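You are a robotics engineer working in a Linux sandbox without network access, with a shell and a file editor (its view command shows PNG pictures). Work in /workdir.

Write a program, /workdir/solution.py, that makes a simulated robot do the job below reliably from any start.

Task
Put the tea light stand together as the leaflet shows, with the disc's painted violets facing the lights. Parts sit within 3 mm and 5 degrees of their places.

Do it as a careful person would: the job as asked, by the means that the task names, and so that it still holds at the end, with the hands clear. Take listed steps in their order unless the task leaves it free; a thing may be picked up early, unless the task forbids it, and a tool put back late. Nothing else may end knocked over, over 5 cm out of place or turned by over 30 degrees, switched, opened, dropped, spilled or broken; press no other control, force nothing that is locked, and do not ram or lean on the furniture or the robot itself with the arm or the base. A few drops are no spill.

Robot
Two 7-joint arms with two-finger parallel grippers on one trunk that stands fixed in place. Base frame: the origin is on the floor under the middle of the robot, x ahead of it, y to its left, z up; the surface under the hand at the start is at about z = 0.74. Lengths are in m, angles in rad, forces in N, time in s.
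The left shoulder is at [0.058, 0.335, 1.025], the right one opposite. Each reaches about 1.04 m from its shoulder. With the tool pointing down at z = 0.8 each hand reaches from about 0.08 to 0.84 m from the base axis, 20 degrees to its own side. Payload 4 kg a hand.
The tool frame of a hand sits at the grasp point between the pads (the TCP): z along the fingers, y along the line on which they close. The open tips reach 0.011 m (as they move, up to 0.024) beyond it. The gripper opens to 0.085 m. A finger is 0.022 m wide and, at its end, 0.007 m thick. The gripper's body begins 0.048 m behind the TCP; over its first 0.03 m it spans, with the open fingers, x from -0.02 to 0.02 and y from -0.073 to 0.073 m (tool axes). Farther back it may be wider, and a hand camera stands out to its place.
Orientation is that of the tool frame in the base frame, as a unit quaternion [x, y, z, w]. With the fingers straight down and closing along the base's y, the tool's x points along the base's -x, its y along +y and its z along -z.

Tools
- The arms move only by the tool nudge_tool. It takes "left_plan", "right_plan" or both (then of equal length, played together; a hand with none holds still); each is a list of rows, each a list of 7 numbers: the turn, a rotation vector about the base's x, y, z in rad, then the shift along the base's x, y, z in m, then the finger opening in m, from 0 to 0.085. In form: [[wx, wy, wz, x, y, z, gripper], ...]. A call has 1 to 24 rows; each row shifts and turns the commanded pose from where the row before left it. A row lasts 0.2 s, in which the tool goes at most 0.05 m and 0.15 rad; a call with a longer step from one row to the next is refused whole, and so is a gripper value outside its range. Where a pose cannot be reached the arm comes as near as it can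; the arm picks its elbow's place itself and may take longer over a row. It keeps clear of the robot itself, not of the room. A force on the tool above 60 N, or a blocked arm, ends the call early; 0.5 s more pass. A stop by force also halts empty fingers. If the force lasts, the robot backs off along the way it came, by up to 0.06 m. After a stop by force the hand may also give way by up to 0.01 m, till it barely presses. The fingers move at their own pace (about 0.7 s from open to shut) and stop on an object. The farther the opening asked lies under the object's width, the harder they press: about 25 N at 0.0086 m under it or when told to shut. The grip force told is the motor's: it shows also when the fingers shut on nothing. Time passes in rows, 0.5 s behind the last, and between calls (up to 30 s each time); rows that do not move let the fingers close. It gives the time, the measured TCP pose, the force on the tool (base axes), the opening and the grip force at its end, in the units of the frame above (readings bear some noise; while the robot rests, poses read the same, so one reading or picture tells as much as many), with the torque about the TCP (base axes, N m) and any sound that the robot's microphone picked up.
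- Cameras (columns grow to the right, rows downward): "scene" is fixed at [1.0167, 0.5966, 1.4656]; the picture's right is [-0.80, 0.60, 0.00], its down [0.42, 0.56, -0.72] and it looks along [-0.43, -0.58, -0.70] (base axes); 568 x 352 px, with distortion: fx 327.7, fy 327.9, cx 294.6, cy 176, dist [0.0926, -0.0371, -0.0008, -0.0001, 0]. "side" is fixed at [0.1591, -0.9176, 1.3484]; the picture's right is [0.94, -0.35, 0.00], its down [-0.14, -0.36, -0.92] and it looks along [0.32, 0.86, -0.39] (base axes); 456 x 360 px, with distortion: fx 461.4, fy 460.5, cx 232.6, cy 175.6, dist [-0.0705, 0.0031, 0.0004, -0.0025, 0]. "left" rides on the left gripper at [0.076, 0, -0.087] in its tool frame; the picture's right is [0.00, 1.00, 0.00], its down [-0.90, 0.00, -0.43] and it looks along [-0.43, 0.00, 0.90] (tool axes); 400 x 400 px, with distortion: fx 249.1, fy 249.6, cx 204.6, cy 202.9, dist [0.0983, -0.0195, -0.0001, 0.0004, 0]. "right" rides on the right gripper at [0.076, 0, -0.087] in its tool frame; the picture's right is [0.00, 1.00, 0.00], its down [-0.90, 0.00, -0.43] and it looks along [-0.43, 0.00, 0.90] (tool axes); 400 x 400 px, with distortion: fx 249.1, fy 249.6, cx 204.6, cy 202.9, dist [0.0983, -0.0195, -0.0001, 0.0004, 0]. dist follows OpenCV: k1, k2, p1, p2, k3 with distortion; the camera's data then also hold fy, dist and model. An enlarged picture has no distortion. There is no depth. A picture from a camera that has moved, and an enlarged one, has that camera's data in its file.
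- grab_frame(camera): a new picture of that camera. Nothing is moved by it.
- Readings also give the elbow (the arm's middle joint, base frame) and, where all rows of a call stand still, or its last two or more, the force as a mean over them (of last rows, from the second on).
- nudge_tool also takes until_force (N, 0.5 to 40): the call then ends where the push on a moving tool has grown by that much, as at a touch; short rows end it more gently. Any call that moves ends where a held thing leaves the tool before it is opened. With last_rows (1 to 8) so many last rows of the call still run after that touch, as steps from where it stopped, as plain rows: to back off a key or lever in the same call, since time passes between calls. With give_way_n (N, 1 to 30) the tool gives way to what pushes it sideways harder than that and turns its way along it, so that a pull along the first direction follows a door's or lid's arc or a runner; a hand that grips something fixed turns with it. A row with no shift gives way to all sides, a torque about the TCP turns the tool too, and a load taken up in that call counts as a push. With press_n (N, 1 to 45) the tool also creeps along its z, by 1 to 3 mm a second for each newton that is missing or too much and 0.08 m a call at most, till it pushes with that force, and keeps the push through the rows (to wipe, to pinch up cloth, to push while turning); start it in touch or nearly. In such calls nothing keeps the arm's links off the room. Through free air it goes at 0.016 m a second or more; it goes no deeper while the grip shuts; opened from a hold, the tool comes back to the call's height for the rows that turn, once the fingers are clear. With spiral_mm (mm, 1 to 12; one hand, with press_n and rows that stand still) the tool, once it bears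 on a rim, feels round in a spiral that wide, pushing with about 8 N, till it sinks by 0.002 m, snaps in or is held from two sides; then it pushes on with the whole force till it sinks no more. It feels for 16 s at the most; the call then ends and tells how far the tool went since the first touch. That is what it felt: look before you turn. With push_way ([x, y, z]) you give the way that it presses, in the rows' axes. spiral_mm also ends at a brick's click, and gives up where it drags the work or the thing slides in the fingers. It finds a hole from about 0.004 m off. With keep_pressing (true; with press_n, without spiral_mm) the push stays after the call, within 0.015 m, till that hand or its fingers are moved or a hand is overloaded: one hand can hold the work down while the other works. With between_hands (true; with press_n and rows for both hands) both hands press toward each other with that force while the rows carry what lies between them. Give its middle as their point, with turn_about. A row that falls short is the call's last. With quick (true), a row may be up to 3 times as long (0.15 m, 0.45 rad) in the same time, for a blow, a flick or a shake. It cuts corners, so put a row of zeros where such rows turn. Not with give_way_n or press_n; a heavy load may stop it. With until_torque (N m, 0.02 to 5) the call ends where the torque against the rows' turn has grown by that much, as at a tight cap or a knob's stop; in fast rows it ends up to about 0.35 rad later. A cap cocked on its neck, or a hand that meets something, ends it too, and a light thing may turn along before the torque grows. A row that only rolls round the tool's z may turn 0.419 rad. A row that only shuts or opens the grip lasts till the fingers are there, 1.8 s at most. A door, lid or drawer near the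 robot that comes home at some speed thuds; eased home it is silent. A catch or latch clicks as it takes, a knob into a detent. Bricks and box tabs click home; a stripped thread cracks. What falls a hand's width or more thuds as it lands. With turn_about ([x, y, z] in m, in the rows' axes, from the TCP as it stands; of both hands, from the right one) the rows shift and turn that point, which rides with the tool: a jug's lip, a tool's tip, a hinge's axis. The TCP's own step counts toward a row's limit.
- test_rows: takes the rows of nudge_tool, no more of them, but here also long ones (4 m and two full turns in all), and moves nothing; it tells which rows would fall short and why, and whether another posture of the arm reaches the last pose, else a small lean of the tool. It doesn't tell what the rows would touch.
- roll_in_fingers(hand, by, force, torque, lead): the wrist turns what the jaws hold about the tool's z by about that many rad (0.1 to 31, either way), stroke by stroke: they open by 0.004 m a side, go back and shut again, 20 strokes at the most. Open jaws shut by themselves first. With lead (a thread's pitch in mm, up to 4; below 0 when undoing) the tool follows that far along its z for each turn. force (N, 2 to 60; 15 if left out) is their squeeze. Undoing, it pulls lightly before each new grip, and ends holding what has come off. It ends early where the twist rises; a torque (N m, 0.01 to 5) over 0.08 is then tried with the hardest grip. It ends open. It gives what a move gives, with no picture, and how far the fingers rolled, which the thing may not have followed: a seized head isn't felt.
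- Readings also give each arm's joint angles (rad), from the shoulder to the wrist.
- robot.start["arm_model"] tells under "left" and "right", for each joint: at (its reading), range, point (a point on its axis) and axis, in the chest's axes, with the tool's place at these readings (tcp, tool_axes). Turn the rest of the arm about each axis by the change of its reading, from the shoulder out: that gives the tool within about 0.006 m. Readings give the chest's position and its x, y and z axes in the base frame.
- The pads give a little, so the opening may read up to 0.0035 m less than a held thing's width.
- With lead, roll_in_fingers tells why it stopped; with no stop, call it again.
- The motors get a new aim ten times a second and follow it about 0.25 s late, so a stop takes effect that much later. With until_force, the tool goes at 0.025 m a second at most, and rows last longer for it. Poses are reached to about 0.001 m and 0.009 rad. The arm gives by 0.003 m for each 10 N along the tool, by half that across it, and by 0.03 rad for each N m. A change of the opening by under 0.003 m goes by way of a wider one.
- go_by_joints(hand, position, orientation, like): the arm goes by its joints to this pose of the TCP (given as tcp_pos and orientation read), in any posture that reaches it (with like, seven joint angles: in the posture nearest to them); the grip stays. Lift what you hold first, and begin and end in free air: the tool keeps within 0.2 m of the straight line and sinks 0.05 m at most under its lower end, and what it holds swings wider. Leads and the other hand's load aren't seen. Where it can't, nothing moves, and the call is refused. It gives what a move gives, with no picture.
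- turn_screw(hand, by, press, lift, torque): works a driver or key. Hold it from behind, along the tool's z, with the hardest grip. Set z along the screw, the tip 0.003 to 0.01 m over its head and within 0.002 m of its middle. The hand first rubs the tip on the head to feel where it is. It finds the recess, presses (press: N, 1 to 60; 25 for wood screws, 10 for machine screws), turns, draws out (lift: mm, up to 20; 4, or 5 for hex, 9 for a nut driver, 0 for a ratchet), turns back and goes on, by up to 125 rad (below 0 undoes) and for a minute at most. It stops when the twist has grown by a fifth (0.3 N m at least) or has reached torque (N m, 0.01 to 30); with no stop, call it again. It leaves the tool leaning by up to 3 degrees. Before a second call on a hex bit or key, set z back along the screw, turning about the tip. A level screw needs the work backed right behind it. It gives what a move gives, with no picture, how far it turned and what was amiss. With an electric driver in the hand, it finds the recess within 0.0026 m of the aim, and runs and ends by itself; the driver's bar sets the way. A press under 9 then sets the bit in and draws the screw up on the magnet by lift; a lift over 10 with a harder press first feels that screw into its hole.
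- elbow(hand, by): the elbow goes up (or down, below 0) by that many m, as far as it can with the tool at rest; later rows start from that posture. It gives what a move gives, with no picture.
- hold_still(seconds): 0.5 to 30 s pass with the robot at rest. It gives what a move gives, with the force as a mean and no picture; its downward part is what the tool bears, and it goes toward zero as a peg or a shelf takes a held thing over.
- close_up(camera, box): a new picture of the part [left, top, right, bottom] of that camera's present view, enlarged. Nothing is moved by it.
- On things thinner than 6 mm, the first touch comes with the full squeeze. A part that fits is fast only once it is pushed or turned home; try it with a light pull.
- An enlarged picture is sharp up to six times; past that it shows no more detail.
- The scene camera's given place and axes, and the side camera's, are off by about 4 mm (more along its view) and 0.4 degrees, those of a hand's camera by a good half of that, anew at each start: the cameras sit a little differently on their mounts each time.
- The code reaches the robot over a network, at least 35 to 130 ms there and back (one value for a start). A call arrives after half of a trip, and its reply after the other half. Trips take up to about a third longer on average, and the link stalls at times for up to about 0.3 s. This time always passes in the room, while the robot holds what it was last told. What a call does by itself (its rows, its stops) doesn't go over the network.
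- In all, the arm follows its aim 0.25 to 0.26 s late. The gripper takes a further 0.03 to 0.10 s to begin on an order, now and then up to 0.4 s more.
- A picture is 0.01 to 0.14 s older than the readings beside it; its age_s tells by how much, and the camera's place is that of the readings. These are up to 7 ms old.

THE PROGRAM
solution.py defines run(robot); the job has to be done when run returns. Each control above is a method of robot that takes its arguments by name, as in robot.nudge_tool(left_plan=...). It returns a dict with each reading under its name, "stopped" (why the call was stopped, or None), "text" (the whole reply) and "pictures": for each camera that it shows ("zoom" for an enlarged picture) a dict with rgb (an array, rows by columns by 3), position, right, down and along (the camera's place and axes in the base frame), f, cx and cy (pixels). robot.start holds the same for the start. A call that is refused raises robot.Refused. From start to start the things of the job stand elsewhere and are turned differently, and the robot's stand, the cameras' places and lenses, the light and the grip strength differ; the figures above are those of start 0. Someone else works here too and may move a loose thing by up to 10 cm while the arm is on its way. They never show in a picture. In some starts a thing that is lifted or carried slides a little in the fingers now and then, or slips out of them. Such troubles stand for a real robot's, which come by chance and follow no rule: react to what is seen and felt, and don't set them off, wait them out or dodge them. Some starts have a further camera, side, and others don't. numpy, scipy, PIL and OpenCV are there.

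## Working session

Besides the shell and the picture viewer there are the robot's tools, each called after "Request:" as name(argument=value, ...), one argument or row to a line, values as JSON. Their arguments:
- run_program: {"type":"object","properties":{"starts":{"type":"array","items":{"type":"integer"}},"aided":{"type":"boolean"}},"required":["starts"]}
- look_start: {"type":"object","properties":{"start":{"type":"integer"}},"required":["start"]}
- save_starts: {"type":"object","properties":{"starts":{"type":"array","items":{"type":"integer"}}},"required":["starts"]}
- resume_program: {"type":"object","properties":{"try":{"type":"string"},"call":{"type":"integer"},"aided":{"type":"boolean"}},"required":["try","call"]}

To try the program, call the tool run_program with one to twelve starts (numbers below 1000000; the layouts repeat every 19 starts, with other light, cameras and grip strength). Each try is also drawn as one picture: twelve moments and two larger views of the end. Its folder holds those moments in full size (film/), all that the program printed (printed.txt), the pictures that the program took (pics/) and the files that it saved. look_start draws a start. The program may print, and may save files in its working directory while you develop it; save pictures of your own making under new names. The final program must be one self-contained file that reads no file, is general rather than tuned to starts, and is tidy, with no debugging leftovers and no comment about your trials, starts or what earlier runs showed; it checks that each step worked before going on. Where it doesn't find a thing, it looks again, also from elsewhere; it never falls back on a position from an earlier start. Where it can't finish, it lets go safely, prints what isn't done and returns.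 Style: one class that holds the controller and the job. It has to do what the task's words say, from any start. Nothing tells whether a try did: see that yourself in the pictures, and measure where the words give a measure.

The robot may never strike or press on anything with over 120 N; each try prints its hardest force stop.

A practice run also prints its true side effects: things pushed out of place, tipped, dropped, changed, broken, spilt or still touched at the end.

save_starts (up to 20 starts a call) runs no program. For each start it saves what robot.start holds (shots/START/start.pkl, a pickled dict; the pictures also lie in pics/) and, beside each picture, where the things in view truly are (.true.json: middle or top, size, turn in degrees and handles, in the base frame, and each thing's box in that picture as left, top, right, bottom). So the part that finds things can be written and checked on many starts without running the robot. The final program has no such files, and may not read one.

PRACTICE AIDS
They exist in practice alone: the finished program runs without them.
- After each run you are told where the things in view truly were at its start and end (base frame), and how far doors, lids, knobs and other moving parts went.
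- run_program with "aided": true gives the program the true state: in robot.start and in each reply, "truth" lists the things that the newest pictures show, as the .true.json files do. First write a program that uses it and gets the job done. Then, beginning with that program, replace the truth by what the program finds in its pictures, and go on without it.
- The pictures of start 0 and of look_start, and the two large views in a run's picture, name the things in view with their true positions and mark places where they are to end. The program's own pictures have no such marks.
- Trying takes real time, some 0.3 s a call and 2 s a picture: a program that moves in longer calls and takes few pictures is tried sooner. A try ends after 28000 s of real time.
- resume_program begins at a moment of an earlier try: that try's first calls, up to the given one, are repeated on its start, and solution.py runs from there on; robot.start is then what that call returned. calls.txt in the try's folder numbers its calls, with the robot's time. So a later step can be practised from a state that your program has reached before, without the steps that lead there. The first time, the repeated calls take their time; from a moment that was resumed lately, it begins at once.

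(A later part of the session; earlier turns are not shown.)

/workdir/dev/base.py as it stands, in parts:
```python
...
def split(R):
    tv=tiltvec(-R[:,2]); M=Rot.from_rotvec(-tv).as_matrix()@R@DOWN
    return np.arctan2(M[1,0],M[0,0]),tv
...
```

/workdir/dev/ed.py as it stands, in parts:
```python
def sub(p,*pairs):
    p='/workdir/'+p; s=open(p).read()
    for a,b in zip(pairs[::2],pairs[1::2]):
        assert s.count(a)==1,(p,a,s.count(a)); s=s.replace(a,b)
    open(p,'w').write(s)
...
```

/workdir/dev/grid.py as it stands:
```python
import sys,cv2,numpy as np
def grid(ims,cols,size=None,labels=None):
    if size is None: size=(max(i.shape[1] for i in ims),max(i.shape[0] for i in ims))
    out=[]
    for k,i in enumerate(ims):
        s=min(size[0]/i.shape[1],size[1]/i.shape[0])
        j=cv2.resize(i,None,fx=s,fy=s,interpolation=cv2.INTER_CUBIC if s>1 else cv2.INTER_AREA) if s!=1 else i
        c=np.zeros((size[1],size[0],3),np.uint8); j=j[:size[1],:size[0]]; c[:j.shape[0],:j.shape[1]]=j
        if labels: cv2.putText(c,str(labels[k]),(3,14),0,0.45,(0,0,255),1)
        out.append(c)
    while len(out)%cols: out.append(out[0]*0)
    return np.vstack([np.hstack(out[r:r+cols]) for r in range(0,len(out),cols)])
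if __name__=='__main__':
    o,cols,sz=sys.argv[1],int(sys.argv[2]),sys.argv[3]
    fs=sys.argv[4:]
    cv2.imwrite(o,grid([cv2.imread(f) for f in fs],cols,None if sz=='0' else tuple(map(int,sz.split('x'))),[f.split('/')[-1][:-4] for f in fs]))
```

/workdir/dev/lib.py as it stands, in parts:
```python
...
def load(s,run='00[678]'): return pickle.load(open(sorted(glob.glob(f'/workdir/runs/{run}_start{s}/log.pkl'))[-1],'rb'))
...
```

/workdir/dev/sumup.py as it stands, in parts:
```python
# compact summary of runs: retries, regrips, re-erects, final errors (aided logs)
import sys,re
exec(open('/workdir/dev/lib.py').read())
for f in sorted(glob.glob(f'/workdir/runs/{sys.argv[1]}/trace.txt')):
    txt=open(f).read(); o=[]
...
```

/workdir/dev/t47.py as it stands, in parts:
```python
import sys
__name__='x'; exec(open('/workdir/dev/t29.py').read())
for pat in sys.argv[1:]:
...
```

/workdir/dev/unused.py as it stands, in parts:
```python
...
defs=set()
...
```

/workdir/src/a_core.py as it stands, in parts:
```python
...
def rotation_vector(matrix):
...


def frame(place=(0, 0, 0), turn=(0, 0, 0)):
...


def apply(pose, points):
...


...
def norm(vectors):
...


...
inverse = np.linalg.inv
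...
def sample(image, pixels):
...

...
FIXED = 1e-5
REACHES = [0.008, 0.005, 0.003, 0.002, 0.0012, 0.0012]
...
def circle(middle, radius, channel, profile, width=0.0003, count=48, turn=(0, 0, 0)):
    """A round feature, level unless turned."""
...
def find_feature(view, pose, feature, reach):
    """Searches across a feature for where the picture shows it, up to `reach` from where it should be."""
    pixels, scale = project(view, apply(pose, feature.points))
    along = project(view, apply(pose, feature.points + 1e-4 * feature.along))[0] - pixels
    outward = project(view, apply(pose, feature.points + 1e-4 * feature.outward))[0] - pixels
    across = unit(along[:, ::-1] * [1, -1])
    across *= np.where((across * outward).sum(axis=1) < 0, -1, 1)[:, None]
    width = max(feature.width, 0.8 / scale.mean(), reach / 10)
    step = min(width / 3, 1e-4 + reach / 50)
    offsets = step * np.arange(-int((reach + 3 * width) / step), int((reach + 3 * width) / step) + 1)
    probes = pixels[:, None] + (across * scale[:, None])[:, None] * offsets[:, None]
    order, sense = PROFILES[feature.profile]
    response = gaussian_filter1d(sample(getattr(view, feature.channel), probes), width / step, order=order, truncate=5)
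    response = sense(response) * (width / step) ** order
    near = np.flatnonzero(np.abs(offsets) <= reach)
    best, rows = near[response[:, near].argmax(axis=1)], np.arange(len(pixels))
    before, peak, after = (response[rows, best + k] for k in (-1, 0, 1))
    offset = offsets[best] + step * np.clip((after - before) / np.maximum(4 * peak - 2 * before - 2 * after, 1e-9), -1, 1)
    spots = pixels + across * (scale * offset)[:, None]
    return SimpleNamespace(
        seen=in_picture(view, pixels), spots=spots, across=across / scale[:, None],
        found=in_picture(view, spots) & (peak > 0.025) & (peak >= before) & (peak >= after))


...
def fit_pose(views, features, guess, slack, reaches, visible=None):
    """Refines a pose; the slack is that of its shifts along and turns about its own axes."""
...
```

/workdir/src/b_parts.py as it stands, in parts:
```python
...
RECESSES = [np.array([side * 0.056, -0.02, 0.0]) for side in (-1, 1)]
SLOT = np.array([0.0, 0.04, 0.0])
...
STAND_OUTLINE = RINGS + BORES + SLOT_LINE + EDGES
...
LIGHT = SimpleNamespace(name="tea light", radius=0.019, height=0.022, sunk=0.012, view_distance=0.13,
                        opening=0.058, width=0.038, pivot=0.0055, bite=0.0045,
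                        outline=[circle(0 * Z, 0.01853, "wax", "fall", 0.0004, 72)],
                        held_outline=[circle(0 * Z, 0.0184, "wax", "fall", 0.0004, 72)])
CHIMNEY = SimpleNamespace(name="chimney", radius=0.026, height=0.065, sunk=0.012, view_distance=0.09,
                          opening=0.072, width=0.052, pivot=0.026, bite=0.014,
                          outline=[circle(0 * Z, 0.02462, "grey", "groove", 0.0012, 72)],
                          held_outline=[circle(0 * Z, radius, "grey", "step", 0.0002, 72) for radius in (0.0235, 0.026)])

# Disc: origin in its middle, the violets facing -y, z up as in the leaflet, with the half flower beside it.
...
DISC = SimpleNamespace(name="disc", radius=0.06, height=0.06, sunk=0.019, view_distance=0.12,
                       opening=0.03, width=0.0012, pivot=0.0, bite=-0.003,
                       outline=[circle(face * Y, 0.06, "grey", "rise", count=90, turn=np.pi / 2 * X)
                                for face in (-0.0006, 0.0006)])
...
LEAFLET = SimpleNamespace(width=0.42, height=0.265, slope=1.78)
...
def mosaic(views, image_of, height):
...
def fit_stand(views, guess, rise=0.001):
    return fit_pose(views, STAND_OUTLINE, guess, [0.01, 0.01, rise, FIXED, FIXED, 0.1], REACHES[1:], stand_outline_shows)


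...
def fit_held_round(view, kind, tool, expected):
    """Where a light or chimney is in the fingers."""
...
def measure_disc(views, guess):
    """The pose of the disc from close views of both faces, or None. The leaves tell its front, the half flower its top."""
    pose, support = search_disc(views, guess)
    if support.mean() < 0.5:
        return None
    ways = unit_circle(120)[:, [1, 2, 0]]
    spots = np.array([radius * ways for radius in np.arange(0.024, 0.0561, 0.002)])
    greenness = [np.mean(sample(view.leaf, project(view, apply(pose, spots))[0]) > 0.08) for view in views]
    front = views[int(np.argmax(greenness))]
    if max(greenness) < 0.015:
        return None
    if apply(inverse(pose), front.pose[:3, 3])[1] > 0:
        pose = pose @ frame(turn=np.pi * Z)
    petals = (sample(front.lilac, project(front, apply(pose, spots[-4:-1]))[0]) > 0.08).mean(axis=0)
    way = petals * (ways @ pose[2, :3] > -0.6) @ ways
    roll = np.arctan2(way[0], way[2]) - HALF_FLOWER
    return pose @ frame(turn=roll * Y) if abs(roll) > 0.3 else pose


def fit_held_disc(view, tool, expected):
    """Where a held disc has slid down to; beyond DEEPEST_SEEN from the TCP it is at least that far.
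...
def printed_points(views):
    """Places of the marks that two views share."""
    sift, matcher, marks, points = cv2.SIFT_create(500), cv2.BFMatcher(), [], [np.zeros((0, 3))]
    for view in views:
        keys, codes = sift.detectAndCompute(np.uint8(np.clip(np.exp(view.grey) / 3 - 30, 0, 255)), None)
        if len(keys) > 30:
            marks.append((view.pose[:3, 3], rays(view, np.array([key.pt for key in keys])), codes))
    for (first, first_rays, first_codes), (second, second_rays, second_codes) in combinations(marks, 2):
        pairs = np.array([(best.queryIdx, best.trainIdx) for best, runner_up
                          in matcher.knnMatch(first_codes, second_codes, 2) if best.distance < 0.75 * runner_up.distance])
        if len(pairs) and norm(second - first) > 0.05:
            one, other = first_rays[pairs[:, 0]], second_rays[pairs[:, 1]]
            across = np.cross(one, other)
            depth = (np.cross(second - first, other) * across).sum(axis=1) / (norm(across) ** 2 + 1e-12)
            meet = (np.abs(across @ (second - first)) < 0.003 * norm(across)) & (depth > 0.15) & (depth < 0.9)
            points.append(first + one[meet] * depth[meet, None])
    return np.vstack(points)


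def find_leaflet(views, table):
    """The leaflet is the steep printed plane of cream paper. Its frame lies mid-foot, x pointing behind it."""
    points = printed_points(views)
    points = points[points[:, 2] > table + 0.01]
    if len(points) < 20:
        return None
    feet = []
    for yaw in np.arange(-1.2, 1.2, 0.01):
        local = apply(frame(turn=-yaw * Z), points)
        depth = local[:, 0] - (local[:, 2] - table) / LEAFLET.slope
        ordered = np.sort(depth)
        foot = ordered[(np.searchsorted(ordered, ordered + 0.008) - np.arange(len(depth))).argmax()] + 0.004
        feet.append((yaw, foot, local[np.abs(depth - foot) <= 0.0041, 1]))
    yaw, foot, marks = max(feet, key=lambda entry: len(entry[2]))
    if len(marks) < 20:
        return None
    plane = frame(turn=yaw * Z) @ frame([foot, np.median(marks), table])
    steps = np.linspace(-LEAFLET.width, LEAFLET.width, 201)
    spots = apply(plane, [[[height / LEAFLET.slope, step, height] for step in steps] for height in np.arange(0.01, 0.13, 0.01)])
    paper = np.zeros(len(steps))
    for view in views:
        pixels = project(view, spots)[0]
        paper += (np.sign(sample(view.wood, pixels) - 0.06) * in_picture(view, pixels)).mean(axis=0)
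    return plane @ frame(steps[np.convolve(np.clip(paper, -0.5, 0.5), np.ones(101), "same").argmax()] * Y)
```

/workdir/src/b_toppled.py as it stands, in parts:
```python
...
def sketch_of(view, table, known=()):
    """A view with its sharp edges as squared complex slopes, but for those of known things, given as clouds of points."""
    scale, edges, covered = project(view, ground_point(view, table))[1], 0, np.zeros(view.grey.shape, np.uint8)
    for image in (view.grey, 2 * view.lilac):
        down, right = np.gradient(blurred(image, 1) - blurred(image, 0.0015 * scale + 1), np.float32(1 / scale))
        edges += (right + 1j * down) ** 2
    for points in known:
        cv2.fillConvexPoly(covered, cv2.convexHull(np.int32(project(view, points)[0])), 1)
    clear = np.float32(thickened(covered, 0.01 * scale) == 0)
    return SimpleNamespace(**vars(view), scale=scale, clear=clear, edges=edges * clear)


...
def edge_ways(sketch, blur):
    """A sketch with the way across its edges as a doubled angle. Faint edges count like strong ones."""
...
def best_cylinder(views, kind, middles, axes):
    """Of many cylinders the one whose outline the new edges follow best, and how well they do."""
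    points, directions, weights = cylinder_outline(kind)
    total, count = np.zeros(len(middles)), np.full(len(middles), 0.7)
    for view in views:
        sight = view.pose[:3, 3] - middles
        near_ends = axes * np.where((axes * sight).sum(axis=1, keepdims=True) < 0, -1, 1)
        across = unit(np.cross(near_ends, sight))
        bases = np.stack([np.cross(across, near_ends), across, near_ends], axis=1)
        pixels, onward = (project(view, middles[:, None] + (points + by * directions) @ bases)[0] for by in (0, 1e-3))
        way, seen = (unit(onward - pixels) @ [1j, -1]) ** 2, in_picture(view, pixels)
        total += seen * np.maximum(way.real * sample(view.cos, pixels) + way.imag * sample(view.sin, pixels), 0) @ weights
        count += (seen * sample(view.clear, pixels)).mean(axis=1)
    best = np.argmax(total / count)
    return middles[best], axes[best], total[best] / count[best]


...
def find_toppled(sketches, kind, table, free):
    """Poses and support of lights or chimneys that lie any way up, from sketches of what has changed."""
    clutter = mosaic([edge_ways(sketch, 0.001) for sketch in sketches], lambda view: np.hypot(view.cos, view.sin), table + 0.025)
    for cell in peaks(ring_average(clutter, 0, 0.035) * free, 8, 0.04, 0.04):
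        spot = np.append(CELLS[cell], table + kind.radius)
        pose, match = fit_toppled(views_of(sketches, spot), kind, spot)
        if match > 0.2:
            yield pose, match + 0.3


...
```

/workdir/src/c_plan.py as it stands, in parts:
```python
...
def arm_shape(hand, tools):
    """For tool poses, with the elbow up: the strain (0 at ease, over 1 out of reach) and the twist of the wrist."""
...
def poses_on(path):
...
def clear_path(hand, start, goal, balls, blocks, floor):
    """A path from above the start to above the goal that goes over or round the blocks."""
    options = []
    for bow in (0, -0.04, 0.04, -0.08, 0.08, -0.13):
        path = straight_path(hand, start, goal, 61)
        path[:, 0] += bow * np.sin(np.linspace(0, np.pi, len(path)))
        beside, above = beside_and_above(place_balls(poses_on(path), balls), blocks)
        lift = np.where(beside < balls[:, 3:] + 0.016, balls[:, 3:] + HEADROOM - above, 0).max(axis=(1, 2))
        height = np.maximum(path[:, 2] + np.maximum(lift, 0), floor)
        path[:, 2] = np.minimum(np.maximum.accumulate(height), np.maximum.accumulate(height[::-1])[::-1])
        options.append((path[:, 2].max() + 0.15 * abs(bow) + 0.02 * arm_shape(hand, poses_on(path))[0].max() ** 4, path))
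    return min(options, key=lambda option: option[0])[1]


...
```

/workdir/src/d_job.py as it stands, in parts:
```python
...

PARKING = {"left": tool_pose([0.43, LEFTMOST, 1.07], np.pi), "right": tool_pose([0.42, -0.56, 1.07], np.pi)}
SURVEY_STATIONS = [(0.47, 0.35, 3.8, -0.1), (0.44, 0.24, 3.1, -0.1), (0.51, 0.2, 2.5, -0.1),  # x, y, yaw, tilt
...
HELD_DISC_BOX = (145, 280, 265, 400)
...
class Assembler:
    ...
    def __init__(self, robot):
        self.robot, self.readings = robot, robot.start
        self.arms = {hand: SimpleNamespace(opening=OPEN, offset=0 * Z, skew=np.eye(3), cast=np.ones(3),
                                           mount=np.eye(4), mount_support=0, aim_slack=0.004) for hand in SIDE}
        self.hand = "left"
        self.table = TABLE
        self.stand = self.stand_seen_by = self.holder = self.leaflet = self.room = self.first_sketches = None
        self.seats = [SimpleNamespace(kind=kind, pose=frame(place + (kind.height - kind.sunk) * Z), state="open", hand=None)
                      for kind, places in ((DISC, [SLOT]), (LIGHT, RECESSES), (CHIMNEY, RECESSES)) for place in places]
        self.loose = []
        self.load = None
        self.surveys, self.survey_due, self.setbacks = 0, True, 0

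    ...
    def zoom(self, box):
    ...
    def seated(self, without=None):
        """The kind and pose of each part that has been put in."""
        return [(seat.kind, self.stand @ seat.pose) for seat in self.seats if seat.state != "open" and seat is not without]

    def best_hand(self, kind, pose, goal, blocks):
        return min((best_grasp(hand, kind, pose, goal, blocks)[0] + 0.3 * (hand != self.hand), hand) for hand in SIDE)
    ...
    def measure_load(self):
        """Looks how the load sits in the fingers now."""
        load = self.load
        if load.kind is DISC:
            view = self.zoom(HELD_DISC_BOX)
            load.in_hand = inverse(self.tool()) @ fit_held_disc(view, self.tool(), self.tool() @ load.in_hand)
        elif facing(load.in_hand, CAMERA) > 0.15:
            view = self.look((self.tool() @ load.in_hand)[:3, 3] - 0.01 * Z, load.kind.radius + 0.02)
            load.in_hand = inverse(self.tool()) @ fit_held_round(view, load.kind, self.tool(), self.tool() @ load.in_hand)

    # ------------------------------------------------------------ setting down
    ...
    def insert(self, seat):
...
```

```bash
cd /workdir && cat > /tmp/e.py <<'E'
import sys; sys.path.insert(0,'/workdir/dev')
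from ed import *
sub('src/a_core.py','''    offset = offsets[best] + step * np.clip((after - before) / np.maximum(4 * peak - 2 * before - 2 * after, 1e-9), -1, 1)
''','''    vertex = (after - before) / np.maximum(4 * peak - 2 * before - 2 * after, 1e-9)
    offset = offsets[best] + step * np.clip(vertex, -1, 1)
''')
sub('src/b_parts.py','''[circle(0 * Z, radius, "grey", "step", 0.0002, 72) for radius in (0.0235, 0.026)])''',
'''[circle(0 * Z, radius, "grey", "step", 0.0002, 72)
                                        for radius in (0.0235, 0.026)])''',
'''    return fit_pose(views, STAND_OUTLINE, guess, [0.01, 0.01, rise, FIXED, FIXED, 0.1], REACHES[1:], stand_outline_shows)
''','''    slack = [0.01, 0.01, rise, FIXED, FIXED, 0.1]
    return fit_pose(views, STAND_OUTLINE, guess, slack, REACHES[1:], stand_outline_shows)
''',
'''The pose of the disc from close views of both faces, or None. The leaves tell its front, the half flower its top.''',
'''The disc's pose from close views of both faces, or None. Leaves tell its front, the half flower its top.''',
'''        pairs = np.array([(best.queryIdx, best.trainIdx) for best, runner_up
                          in matcher.knnMatch(first_codes, second_codes, 2) if best.distance < 0.75 * runner_up.distance])
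''','''        pairs = np.array([(best.queryIdx, best.trainIdx)
                          for best, runner_up in matcher.knnMatch(first_codes, second_codes, 2)
                          if best.distance < 0.75 * runner_up.distance])
''',
'''    steps = np.linspace(-LEAFLET.width, LEAFLET.width, 201)
    spots = apply(plane, [[[height / LEAFLET.slope, step, height] for step in steps] for height in np.arange(0.01, 0.13, 0.01)])
''','''    steps, heights = np.linspace(-LEAFLET.width, LEAFLET.width, 201), np.arange(0.01, 0.13, 0.01)
    spots = apply(plane, [[[height / LEAFLET.slope, step, height] for step in steps] for height in heights])
''')
sub('src/b_toppled.py','A view with its sharp edges as squared complex slopes, but for those of known things, given as clouds of points.',
'A view with its sharp edges as squared complex slopes, but for those of known things (clouds of points).',
'''        total += seen * np.maximum(way.real * sample(view.cos, pixels) + way.imag * sample(view.sin, pixels), 0) @ weights
''','''        agreement = way.real * sample(view.cos, pixels) + way.imag * sample(view.sin, pixels)
        total += seen * np.maximum(agreement, 0) @ weights
''',
'''    clutter = mosaic([edge_ways(sketch, 0.001) for sketch in sketches], lambda view: np.hypot(view.cos, view.sin), table + 0.025)
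''','''    views = [edge_ways(sketch, 0.001) for sketch in sketches]
    clutter = mosaic(views, lambda view: np.hypot(view.cos, view.sin), table + 0.025)
''')
sub('src/c_plan.py','''        options.append((path[:, 2].max() + 0.15 * abs(bow) + 0.02 * arm_shape(hand, poses_on(path))[0].max() ** 4, path))
''','''        strain = arm_shape(hand, poses_on(path))[0].max()
        options.append((path[:, 2].max() + 0.15 * abs(bow) + 0.02 * strain ** 4, path))
''')
sub('src/d_job.py','''        self.seats = [SimpleNamespace(kind=kind, pose=frame(place + (kind.height - kind.sunk) * Z), state="open", hand=None)
                      for kind, places in ((DISC, [SLOT]), (LIGHT, RECESSES), (CHIMNEY, RECESSES)) for place in places]
''','''        self.seats = [SimpleNamespace(kind=kind, pose=frame(place + (kind.height - kind.sunk) * Z),
                                      state="open", hand=None) for kind, places in LEAFLET_STEPS for place in places]
''',
'PARKING = {','LEAFLET_STEPS = [(DISC, [SLOT]), (LIGHT, RECESSES), (CHIMNEY, RECESSES)]\nPARKING = {',
'''        return [(seat.kind, self.stand @ seat.pose) for seat in self.seats if seat.state != "open" and seat is not without]
''','''        return [(seat.kind, self.stand @ seat.pose)
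                for seat in self.seats if seat.state != "open" and seat is not without]
''',
'''            view = self.zoom(HELD_DISC_BOX)
            load.in_hand = inverse(self.tool()) @ fit_held_disc(view, self.tool(), self.tool() @ load.in_hand)
''','''            view = self.zoom(HELD_DISC_BOX)
            tool = self.tool()
            load.in_hand = inverse(tool) @ fit_held_disc(view, tool, tool @ load.in_hand)
''',
'''            load.in_hand = inverse(self.tool()) @ fit_held_round(view, load.kind, self.tool(), self.tool() @ load.in_hand)
''','''            tool = self.tool()
            load.in_hand = inverse(tool) @ fit_held_round(view, load.kind, tool, tool @ load.in_hand)
''')
E
python3 /tmp/e.py && dev/build.sh final && python3 dev/unused.py && dev/build.sh
```

```text
1600 solution.py
once: ['__init__', 'truncate', 'borderMode', 'endpoint', 'borderType', 'until_force']
pose_of {'view'}
long: []
1685 solution.py
```

Request:
run_program(
  starts=[232,233,234,235,236,237,238,239,240,241,242,243],
  aided=true,
)

```text
start 232: the program ran to its end; ended at 415 s after 288 calls; force stops 0; side effects: none; picture: runs/024_start232/film.png
truly, at the start (base frame, m): tea light stand middle [0.592, 0.188, 0.755], turned 9.0 degrees; finished violet disc middle [0.621, 0.36, 0.81], turned -92.0 degrees; tea light middle [0.675, -0.17, 0.76], turned 151.0 degrees; glass chimney middle [0.641, -0.085, 0.781], turned -118.0 degrees; tea light middle [0.506, -0.195, 0.758], turned 140.0 degrees; glass chimney middle [0.432, -0.049, 0.772], turned 92.0 degrees; tea light board middle [0.584, -0.108, 0.744], turned -81.0 degrees; violet disc holder middle [0.623, 0.359, 0.756], turned -92.0 degrees; tea light leaflet middle [0.851, 0.128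, 0.873], turned -92.0 degrees
truly, at the end (base frame, m): tea light stand middle [0.592, 0.188, 0.755], turned 9.0 degrees; finished violet disc middle [0.588, 0.228, 0.811], turned 9.0 degrees; tea light middle [0.54, 0.159, 0.769], turned 170.0 degrees; glass chimney middle [0.539, 0.159, 0.79], turned -74.0 degrees; tea light middle [0.65, 0.177, 0.769], turned -138.0 degrees; glass chimney middle [0.65, 0.178, 0.79], turned 127.0 degrees; brush box middle [0.57, -0.623, 0.75], turned 1.0 degrees; red tub middle [0.546, -0.696, 0.758], turned -87.0 degrees; violet disc holder middle [0.623, 0.359, 0.756], turned -92.0 degrees
Setback: the chimney has been moved.
The stand is assembled.

start 233: the program ran to its end; ended at 330 s after 230 calls; force stops 0; side effects: none; picture: runs/024_start233/film.png
truly, at the start (base frame, m): tea light stand middle [0.452, 0.158, 0.755], turned -35.0 degrees; finished violet disc middle [0.604, 0.35, 0.81], turned -89.0 degrees; tea light middle [0.508, -0.23, 0.751], turned -116.0 degrees; glass chimney middle [0.488, -0.045, 0.772], turned 77.0 degrees; tea light middle [0.684, -0.144, 0.76], turned 26.0 degrees; glass chimney middle [0.598, -0.233, 0.772], turned 74.0 degrees; tea light board middle [0.617, -0.085, 0.744], turned -89.0 degrees; violet disc holder middle [0.606, 0.35, 0.756], turned -89.0 degrees
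truly, at the end (base frame, m): tea light stand middle [0.452, 0.158, 0.755], turned -35.0 degrees; finished violet disc middle [0.475, 0.191, 0.811], turned -35.0 degrees; tea light middle [0.487, 0.109, 0.769], turned -99.0 degrees; glass chimney middle [0.395, 0.174, 0.79], turned 95.0 degrees; tea light middle [0.395, 0.174, 0.769], turned 60.0 degrees; glass chimney middle [0.487, 0.109, 0.79], turned 107.0 degrees; brush box middle [0.57, -0.623, 0.75], turned 1.0 degrees; red tub middle [0.546, -0.696, 0.758], turned -87.0 degrees; violet disc holder middle [0.605, 0.35, 0.756], turned -89.0 degrees
The stand is assembled.

start 234: the program ran to its end; ended at 333 s after 231 calls; force stops 0; side effects: none; picture: runs/024_start234/film.png
truly, at the start (base frame, m): tea light stand middle [0.561, 0.056, 0.755], turned 148.0 degrees; finished violet disc middle [0.644, 0.26, 0.81], turned -59.0 degrees; tea light middle [0.699, -0.148, 0.76], turned 150.0 degrees; glass chimney middle [0.487, -0.139, 0.772], turned 49.0 degrees; tea light middle [0.77, -0.359, 0.751], turned 176.0 degrees; glass chimney middle [0.675, -0.368, 0.772], turned -75.0 degrees; tea light board middle [0.663, -0.2, 0.744], turned -90.0 degrees; violet disc holder middle [0.646, 0.261, 0.756], turned -59.0 degrees
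truly, at the end (base frame, m): tea light stand middle [0.561, 0.056, 0.755], turned 148.0 degrees; finished violet disc middle [0.54, 0.022, 0.811], turned 148.0 degrees; tea light middle [0.618, 0.044, 0.769], turned 174.0 degrees; glass chimney middle [0.62, 0.044, 0.79], turned 74.0 degrees; tea light middle [0.524, 0.103, 0.769], turned 137.0 degrees; glass chimney middle [0.524, 0.103, 0.79], turned -25.0 degrees; brush box middle [0.62, -0.723, 0.75], turned 1.0 degrees; red tub middle [0.596, -0.796, 0.758], turned -87.0 degrees
The stand is assembled.

start 235: the program ran to its end; ended at 343 s after 236 calls; force stops 0; side effects: none; picture: runs/024_start235/film.png
truly, at the start (base frame, m): tea light stand middle [0.535, 0.119, 0.755], turned -66.0 degrees; finished violet disc middle [0.555, 0.315, 0.81], turned -90.0 degrees; tea light middle [0.461, -0.066, 0.755], turned -150.0 degrees; glass chimney middle [0.649, -0.227, 0.779], turned 165.0 degrees; tea light middle [0.566, -0.302, 0.751], turned 121.0 degrees; glass chimney middle [0.46, -0.183, 0.778], turned -168.0 degrees; tea light board middle [0.563, -0.15, 0.744], turned -90.0 degrees; violet disc holder middle [0.558, 0.315, 0.756], turned -90.0 degrees; tea light leaflet middle [0.791, 0.152, 0.873], turned -98.0 degrees
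truly, at the end (base frame, m): tea light stand middle [0.534, 0.119, 0.755], turned -67.0 degrees; finished violet disc middle [0.57, 0.135, 0.811], turned -67.0 degrees; tea light middle [0.493, 0.162, 0.769], turned -125.0 degrees; glass chimney middle [0.494, 0.163, 0.79], turned -154.0 degrees; tea light middle [0.537, 0.06, 0.769], turned 148.0 degrees; glass chimney middle [0.537, 0.059, 0.79], turned -125.0 degrees; brush box middle [0.52, -0.673, 0.75], turned 1.0 degrees; red tub middle [0.496, -0.746, 0.758], turned -87.0 degrees; violet disc holder middle [0.558, 0.315, 0.756], turned -90.0 degrees
The stand is assembled.

start 236: the program ran to its end; ended at 406 s after 285 calls; force stops 0; side effects: none; picture: runs/024_start236/film.png
truly, at the start (base frame, m): tea light stand middle [0.485, 0.115, 0.755], turned 160.0 degrees; finished violet disc middle [0.532, 0.294, 0.81], turned -81.0 degrees; tea light middle [0.37, -0.125, 0.751], turned 161.0 degrees; glass chimney middle [0.511, -0.303, 0.772], turned 179.0 degrees; tea light middle [0.592, -0.309, 0.751], turned 8.0 degrees; glass chimney middle [0.411, -0.23, 0.772], turned 67.0 degrees; violet disc holder middle [0.534, 0.295, 0.756], turned -81.0 degrees; tea light board middle [0.563, -0.15, 0.744], turned -90.0 degrees; tea light leaflet middle [0.805, 0.052, 0.873], turned -92.0 degrees
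truly, at the end (base frame, m): tea light stand middle [0.485, 0.115, 0.755], turned 160.0 degrees; finished violet disc middle [0.471, 0.078, 0.811], turned 160.0 degrees; tea light middle [0.439, 0.152, 0.769], turned -170.0 degrees; glass chimney middle [0.439, 0.152, 0.79], turned -140.0 degrees; tea light middle [0.544, 0.115, 0.769], turned 61.0 degrees; glass chimney middle [0.545, 0.115, 0.79], turned 91.0 degrees; brush box middle [0.52, -0.673, 0.75], turned 1.0 degrees; red tub middle [0.496, -0.746, 0.758], turned -87.0 degrees; violet disc holder middle [0.534, 0.295, 0.756], turned -81.0 degrees
Setback: the tea light has been moved.
The stand is assembled.

start 237: the program ran to its end; ended at 334 s after 226 calls; force stops 0; side effects: none; picture: runs/024_start237/film.png
truly, at the start (base frame, m): tea light stand middle [0.57, 0.037, 0.755], turned -75.0 degrees; finished violet disc middle [0.55, 0.253, 0.81], turned -72.0 degrees; tea light middle [0.483, -0.248, 0.76], turned 106.0 degrees; glass chimney middle [0.471, -0.324, 0.772], turned -118.0 degrees; tea light middle [0.365, -0.066, 0.751], turned -34.0 degrees; glass chimney middle [0.395, -0.179, 0.772], turned -99.0 degrees; tea light board middle [0.563, -0.2, 0.744], turned -90.0 degrees; violet disc holder middle [0.552, 0.254, 0.756], turned -72.0 degrees; tea light leaflet middle [0.795, 0.016, 0.873], turned -84.0 degrees
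truly, at the end (base frame, m): tea light stand middle [0.569, 0.037, 0.755], turned -75.0 degrees; finished violet disc middle [0.609, 0.045, 0.811], turned -75.0 degrees; tea light middle [0.564, -0.022, 0.769], turned 72.0 degrees; glass chimney middle [0.536, 0.086, 0.79], turned -78.0 degrees; tea light middle [0.534, 0.086, 0.769], turned -10.0 degrees; glass chimney middle [0.564, -0.021, 0.79], turned -73.0 degrees; brush box middle [0.52, -0.723, 0.75], turned 1.0 degrees; red tub middle [0.496, -0.796, 0.758], turned -87.0 degrees; violet disc holder middle [0.552, 0.254, 0.756], turned -72.0 degrees
The stand is assembled.

start 238: the program ran to its end; ended at 327 s after 222 calls; force stops 0; side effects: none; picture: runs/024_start238/film.png
truly, at the start (base frame, m): tea light stand middle [0.606, 0.17, 0.755], turned -178.0 degrees; finished violet disc middle [0.672, 0.401, 0.81], turned -92.0 degrees; tea light middle [0.617, 0.024, 0.757], turned -97.0 degrees; glass chimney middle [0.711, 0.001, 0.781], turned 20.0 degrees; tea light middle [0.62, -0.058, 0.757], turned 145.0 degrees; glass chimney middle [0.745, -0.148, 0.779], turned -158.0 degrees; violet disc holder middle [0.674, 0.401, 0.756], turned -92.0 degrees; tea light board middle [0.715, -0.044, 0.744], turned -88.0 degrees
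truly, at the end (base frame, m): tea light stand middle [0.606, 0.17, 0.755], turned -178.0 degrees; finished violet disc middle [0.61, 0.13, 0.811], turned -177.0 degrees; tea light middle [0.662, 0.193, 0.769], turned -171.0 degrees; glass chimney middle [0.661, 0.193, 0.79], turned -9.0 degrees; tea light middle [0.55, 0.188, 0.769], turned -139.0 degrees; glass chimney middle [0.549, 0.187, 0.79], turned -122.0 degrees; red tub middle [0.646, -0.647, 0.758], turned -87.0 degrees; brush box middle [0.67, -0.573, 0.75], turned 1.0 degrees; violet disc holder middle [0.675, 0.401, 0.756], turned -92.0 degrees
The stand is assembled.

start 239: the program ran to its end; ended at 429 s after 301 calls; force stops 0; side effects: none; picture: runs/024_start239/film.png
truly, at the start (base frame, m): tea light stand middle [0.559, 0.071, 0.755], turned -95.0 degrees; finished violet disc middle [0.526, 0.288, 0.81], turned -76.0 degrees; tea light middle [0.631, -0.104, 0.76], turned -42.0 degrees; glass chimney middle [0.397, 0.12, 0.772], turned 10.0 degrees; tea light middle [0.432, -0.017, 0.751], turned 166.0 degrees; glass chimney middle [0.581, -0.182, 0.781], turned 103.0 degrees; violet disc holder middle [0.529, 0.289, 0.756], turned -76.0 degrees; tea light board middle [0.563, -0.15, 0.744], turned -90.0 degrees; tea light leaflet middle [0.8, 0.145, 0.873], turned -96.0 degrees
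truly, at the end (base frame, m): tea light stand middle [0.558, 0.071, 0.755], turned -96.0 degrees; finished violet disc middle [0.597, 0.07, 0.811], turned -96.0 degrees; tea light middle [0.532, 0.017, 0.769], turned 9.0 degrees; glass chimney middle [0.533, 0.018, 0.79], turned -13.0 degrees; tea light middle [0.543, 0.128, 0.769], turned -164.0 degrees; glass chimney middle [0.544, 0.128, 0.79], turned 129.0 degrees; brush box middle [0.52, -0.673, 0.75], turned 1.0 degrees; red tub middle [0.496, -0.746, 0.758], turned -87.0 degrees; violet disc holder middle [0.53, 0.289, 0.756], turned -77.0 degrees
Setback: the tea light has been moved.
The stand is assembled.

start 240: the program ran to its end; ended at 342 s after 224 calls; force stops 0; side effects: none; picture: runs/024_start240/film.png
truly, at the start (base frame, m): tea light stand middle [0.597, 0.084, 0.755], turned -139.0 degrees; finished violet disc middle [0.636, 0.3, 0.81], turned -81.0 degrees; tea light middle [0.699, -0.281, 0.751], turned -72.0 degrees; glass chimney middle [0.618, -0.266, 0.777], turned -11.0 degrees; tea light middle [0.484, -0.122, 0.751], turned 169.0 degrees; glass chimney middle [0.789, -0.179, 0.772], turned 129.0 degrees; violet disc holder middle [0.638, 0.301, 0.756], turned -81.0 degrees; tea light leaflet middle [0.842, 0.194, 0.873], turned -93.0 degrees; tea light board middle [0.663, -0.15, 0.744], turned -90.0 degrees
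truly, at the end (base frame, m): tea light stand middle [0.597, 0.084, 0.755], turned -139.0 degrees; finished violet disc middle [0.622, 0.053, 0.811], turned -138.0 degrees; tea light middle [0.543, 0.062, 0.769], turned -94.0 degrees; glass chimney middle [0.542, 0.061, 0.79], turned 43.0 degrees; tea light middle [0.625, 0.137, 0.769], turned -167.0 degrees; glass chimney middle [0.625, 0.136, 0.79], turned 137.0 degrees; brush box middle [0.62, -0.673, 0.75], turned 1.0 degrees; red tub middle [0.596, -0.746, 0.758], turned -87.0 degrees; violet disc holder middle [0.639, 0.301, 0.756], turned -81.0 degrees
The stand is assembled.

start 241: the program ran to its end; ended at 349 s after 227 calls; force stops 0; side effects: none; picture: runs/024_start241/film.png
truly, at the start (base frame, m): tea light stand middle [0.528, 0.238, 0.755], turned -160.0 degrees; finished violet disc middle [0.58, 0.413, 0.81], turned -82.0 degrees; tea light middle [0.864, -0.135, 0.751], turned 161.0 degrees; glass chimney middle [0.442, 0.076, 0.772], turned 73.0 degrees; tea light middle [0.613, 0.003, 0.76], turned -179.0 degrees; glass chimney middle [0.48, -0.06, 0.772], turned 15.0 degrees; tea light board middle [0.613, -0.05, 0.744], turned -90.0 degrees; violet disc holder middle [0.583, 0.414, 0.756], turned -82.0 degrees; tea light leaflet middle [0.843, 0.198, 0.873], turned -98.0 degrees
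truly, at the end (base frame, m): tea light stand middle [0.528, 0.238, 0.755], turned -160.0 degrees; finished violet disc middle [0.539, 0.2, 0.811], turned -159.0 degrees; tea light middle [0.468, 0.237, 0.769], turned 155.0 degrees; glass chimney middle [0.468, 0.237, 0.79], turned 97.0 degrees; tea light middle [0.573, 0.277, 0.769], turned -156.0 degrees; glass chimney middle [0.573, 0.276, 0.79], turned 53.0 degrees; red tub middle [0.546, -0.647, 0.758], turned -87.0 degrees; brush box middle [0.57, -0.573, 0.75], turned 1.0 degrees; violet disc holder middle [0.582, 0.413, 0.756], turned -82.0 degrees
The stand is assembled.

start 242: the program ran to its end; ended at 412 s after 291 calls; force stops 0; side effects: none; picture: runs/024_start242/film.png
truly, at the start (base frame, m): tea light stand middle [0.601, 0.164, 0.755], turned -87.0 degrees; finished violet disc middle [0.585, 0.362, 0.81], turned -87.0 degrees; tea light middle [0.457, 0.159, 0.751], turned 23.0 degrees; glass chimney middle [0.595, -0.044, 0.781], turned -101.0 degrees; tea light middle [0.616, -0.149, 0.76], turned -111.0 degrees; glass chimney middle [0.388, -0.079, 0.772], turned 82.0 degrees; violet disc holder middle [0.587, 0.362, 0.756], turned -87.0 degrees; tea light board middle [0.613, -0.1, 0.744], turned -90.0 degrees; tea light leaflet middle [0.827, 0.147, 0.873], turned -92.0 degrees
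truly, at the end (base frame, m): tea light stand middle [0.601, 0.164, 0.755], turned -87.0 degrees; finished violet disc middle [0.64, 0.163, 0.811], turned -87.0 degrees; tea light middle [0.578, 0.22, 0.769], turned 27.0 degrees; glass chimney middle [0.578, 0.22, 0.79], turned -86.0 degrees; tea light middle [0.584, 0.107, 0.769], turned -108.0 degrees; glass chimney middle [0.584, 0.108, 0.79], turned 111.0 degrees; brush box middle [0.57, -0.623, 0.75], turned 1.0 degrees; red tub middle [0.546, -0.697, 0.758], turned -87.0 degrees; violet disc holder middle [0.586, 0.362, 0.756], turned -87.0 degrees
Setback: the tea light has been moved.
The stand is assembled.

start 243: the program ran to its end; ended at 393 s after 252 calls; force stops 0; side effects: none; picture: runs/024_start243/film.png
truly, at the start (base frame, m): tea light stand middle [0.627, 0.176, 0.755], turned 79.0 degrees; finished violet disc middle [0.656, 0.365, 0.81], turned -90.0 degrees; tea light middle [0.684, -0.265, 0.751], turned -134.0 degrees; glass chimney middle [0.681, -0.126, 0.781], turned 150.0 degrees; tea light middle [0.489, -0.099, 0.751], turned -75.0 degrees; glass chimney middle [0.523, 0.016, 0.772], turned 64.0 degrees; tea light board middle [0.663, -0.1, 0.744], turned -90.0 degrees; violet disc holder middle [0.658, 0.365, 0.756], turned -90.0 degrees
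truly, at the end (base frame, m): tea light stand middle [0.628, 0.176, 0.755], turned 80.0 degrees; finished violet disc middle [0.589, 0.183, 0.811], turned 80.0 degrees; tea light middle [0.638, 0.117, 0.769], turned -90.0 degrees; glass chimney middle [0.638, 0.119, 0.79], turned 175.0 degrees; tea light middle [0.658, 0.227, 0.769], turned -51.0 degrees; glass chimney middle [0.657, 0.228, 0.79], turned 80.0 degrees; brush box middle [0.62, -0.623, 0.75], turned 1.0 degrees; red tub middle [0.596, -0.697, 0.758], turned -87.0 degrees; violet disc holder middle [0.658, 0.365, 0.756], turned -90.0 degrees
The stand is assembled.
```

```bash
cd /workdir && python3 dev/sumup.py '024*'; ls runs/024_start232; cat > dev/t48.py <<'E'
# last measured disc error in the stand frame, from traces
import sys,re
exec(open('/workdir/dev/lib.py').read())
def P(s):
    m=re.match(r'\(?<\[([^\]]*)\] y(\S+) t\[([^\]]*)\]>',s); return frame(np.array(m[1].split(),float)/1e3,[*np.radians(np.array(m[3].split(),float)),0])@frame(turn=np.radians(float(m[2]))*Z)
for f in sorted(glob.glob(f'/workdir/runs/{sys.argv[1]}/trace.txt')):
    o=[];st=None;chk=False
    for l in open(f):
        if re.search(r'\d [lr]  \w',l): chk=' check ' in l
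        if 'fit_stand_and_aim' in l: st=P(l.split('-> ')[1])
        if 'measure_disc' in l and chk and 'None' not in l.split('-> ')[1]:
            e=inverse(st@frame(SLOT+.041*Z))@P(l.split('-> ')[1]); o.append(f'{1e3*e[:3,3].round(4)} |{1e3*norm(e[:3,3]):.1f}| {np.degrees(rotation_vector(e)).round(1)}')
    print(f.split('/')[-2],*o,sep='   ')
E
python3 dev/t48.py '024*'; python3 dev/t48.py '019*'
```

```text
024_start232 S h |D 0 h |T 1 h |T -0 h |C 0 h <298s #83 'the chimney has been moved'> S h |C -0
024_start233 S h |D 1 h |T 1 h |T 1 h |C 1 h |C 0
024_start234 S h |D 1 h |T 1 h |T 1 h |C 1 h |C 1
024_start235 S h |D -0 h |T 1 h |T 1 h |C 1 h |C 0
024_start236 S h |D 1 h <138s #45 'the tea light has been moved'> S h |T 1 h |T 1 h |C 1 h |C 0
024_start237 S h |D 3 h |T 1 h |T 1 h |C -0 h |C 1
024_start238 S h |D 0 h |T 1 h |T 0 h |C 0 h |C 1
024_start239 S h |D 1 h |T 2 h <189s #57 'the tea light has been moved'> S h |T 0 h |C 0 h |C 0 h
024_start240 S h |D 0 h |T 1 h |T 0 h |C 0 h |C 0
024_start241 S h |D 0 h |T 1 h |T -0 h |C 1 h |C 0
024_start242 S h |D 0 h |T 1 h <189s #57 'the tea light has been moved'> S h |T 0 h |C 0 h |C 0
024_start243 S h |D -0 h |T 1 h |T 0 h h |C -0 h |C 1
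calls.txt
film
film.png
log.pkl
pics
printed.txt
solution.py
trace.txt
024_start232   [ 2.5  0.1 -0.1] |2.5| [-0.1  0.  -0. ]   [ 2.5 -0.2 -0.5] |2.6| [0. 0. 0.]
024_start233   [-2.5  0.3  0.2] |2.5| [0.  0.  0.2]   [-0.6  0.1  0.2] |0.7| [0.  0.  0.1]
024_start234   [ 2.3 -0.1 -0.1] |2.3| [0.2 0.  0. ]   [0.4 0.1 0.3] |0.5| [ 0.1  0.1 -0. ]
024_start235   [-2.2 -0.4  0. ] |2.3| [ 0.   0.  -0.4]   [-0.4 -0.2  0.2] |0.5| [-0.1 -0.1 -0. ]
024_start236   [ 0.6 -0.6 -0.2] |0.8| [ 0.   0.  -0.2]   [ 1.  -0.4 -0.2] |1.1| [ 0.1  0.  -0.3]
024_start237   [2.3 0.2 0.4] |2.4| [-0.1  0.   0.1]   [2.3 0.2 0.3] |2.4| [-0.5  0.   0.2]
024_start238   [ 0.5  0.3 -0. ] |0.6| [ 0.1 -0.   0.4]   [-2.3  0.1  0.2] |2.3| [ 0.2 -0.   0.3]
024_start239   [-2.6  0.   0.5] |2.6| [-0.4 -0.  -0.2]   [-2.5  3.8 -0.2] |4.5| [-3.8  0.  -0.1]   [-2.6 -1.6  0.1] |3.0| [ 1.3  0.  -0.2]
024_start240   [2.4 0.2 0.1] |2.4| [0.3 0.  0.2]   [2.7 0.1 0.2] |2.7| [0.1 0.  0.3]
024_start241   [ 2.2 -0.4 -0.1] |2.2| [0.5 0.  0.3]   [ 2.5 -0.6 -0.2] |2.6| [ 0.6 -0.   0.4]
024_start242   [ 2.3 -0.2  0.1] |2.4| [ 0.2 -0.  -0.3]   [ 2.2 -0.4  0.2] |2.2| [ 0.2 -0.  -0.3]
024_start243   [-2.   0.2 -0.2] |2.0| [ 0.4 -0.   0.1]   [-0.3  0.9  0.3] |1.0| [ 0.4 -0.   0.1]
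019_start208   [0.1 2.6 0.2] |2.6| [-2.4  0.  -0.1]   [-2.4  0.8  0.1] |2.5| [ 0.2 -0.  -0.1]   [-2.4  0.1  0.4] |2.5| [ 0.1 -0.  -0.2]
019_start209   [1.1 0.4 0.2] |1.2| [ 0.4 -0.   0.1]   [ 2.2  0.2 -0.2] |2.2| [-0.1 -0.  -0. ]
019_start210   [-2.5 -0.2  0. ] |2.5| [0.  0.  0.2]   [-2.5 -0.   0.6] |2.5| [-0.1 -0.   0.5]
019_start211   [ 2.5 -0.1  0.3] |2.6| [ 0.1  0.  -0.2]
019_start212   [2.3 0.4 0.2] |2.3| [ 0.   0.  -0.2]   [2.4 0.2 0.3] |2.4| [ 0.1  0.  -0.3]
019_start213   [-2.3 -0.4 -0.1] |2.4| [-0.1  0.   0.3]   [-2.4 -0.2 -0.5] |2.5| [-0.2  0.   0.2]
019_start214   [ 2.2 -2.9  0.2] |3.7| [ 3.9  0.  -0.2]   [0.1 0.1 0.5] |0.5| [-0.1  0.   0.5]   [-0.   0.3  0. ] |0.3| [0.  0.  0.4]
019_start215   [-2.5  0.3  0. ] |2.6| [0.1 0.1 0.2]   [-2.3  0.3  0.3] |2.4| [ 0.1 -0.   0.2]
019_start216   [-2.4  0.7  0. ] |2.5| [-0.2 -0.  -0. ]   [-2.5  0.3  0.2] |2.5| [-0.1 -0.1 -0. ]
019_start217   [ 2.3 -0.5 -0.2] |2.4| [0.1 0.  0.1]   [ 2.5 -0.3  0.1] |2.5| [0.  0.  0.1]
019_start218   [ 0.6 -0.2  0.2] |0.7| [ 0.   0.  -0.2]   [ 1.1 -0.4  0.7] |1.4| [-0.2 -0.  -0.1]
019_start219   [-0.7  0.1 -0.1] |0.7| [-0.1  0.   0.5]   [-0.1  0.3 -0.4] |0.5| [-0.6  0.   0.4]
```

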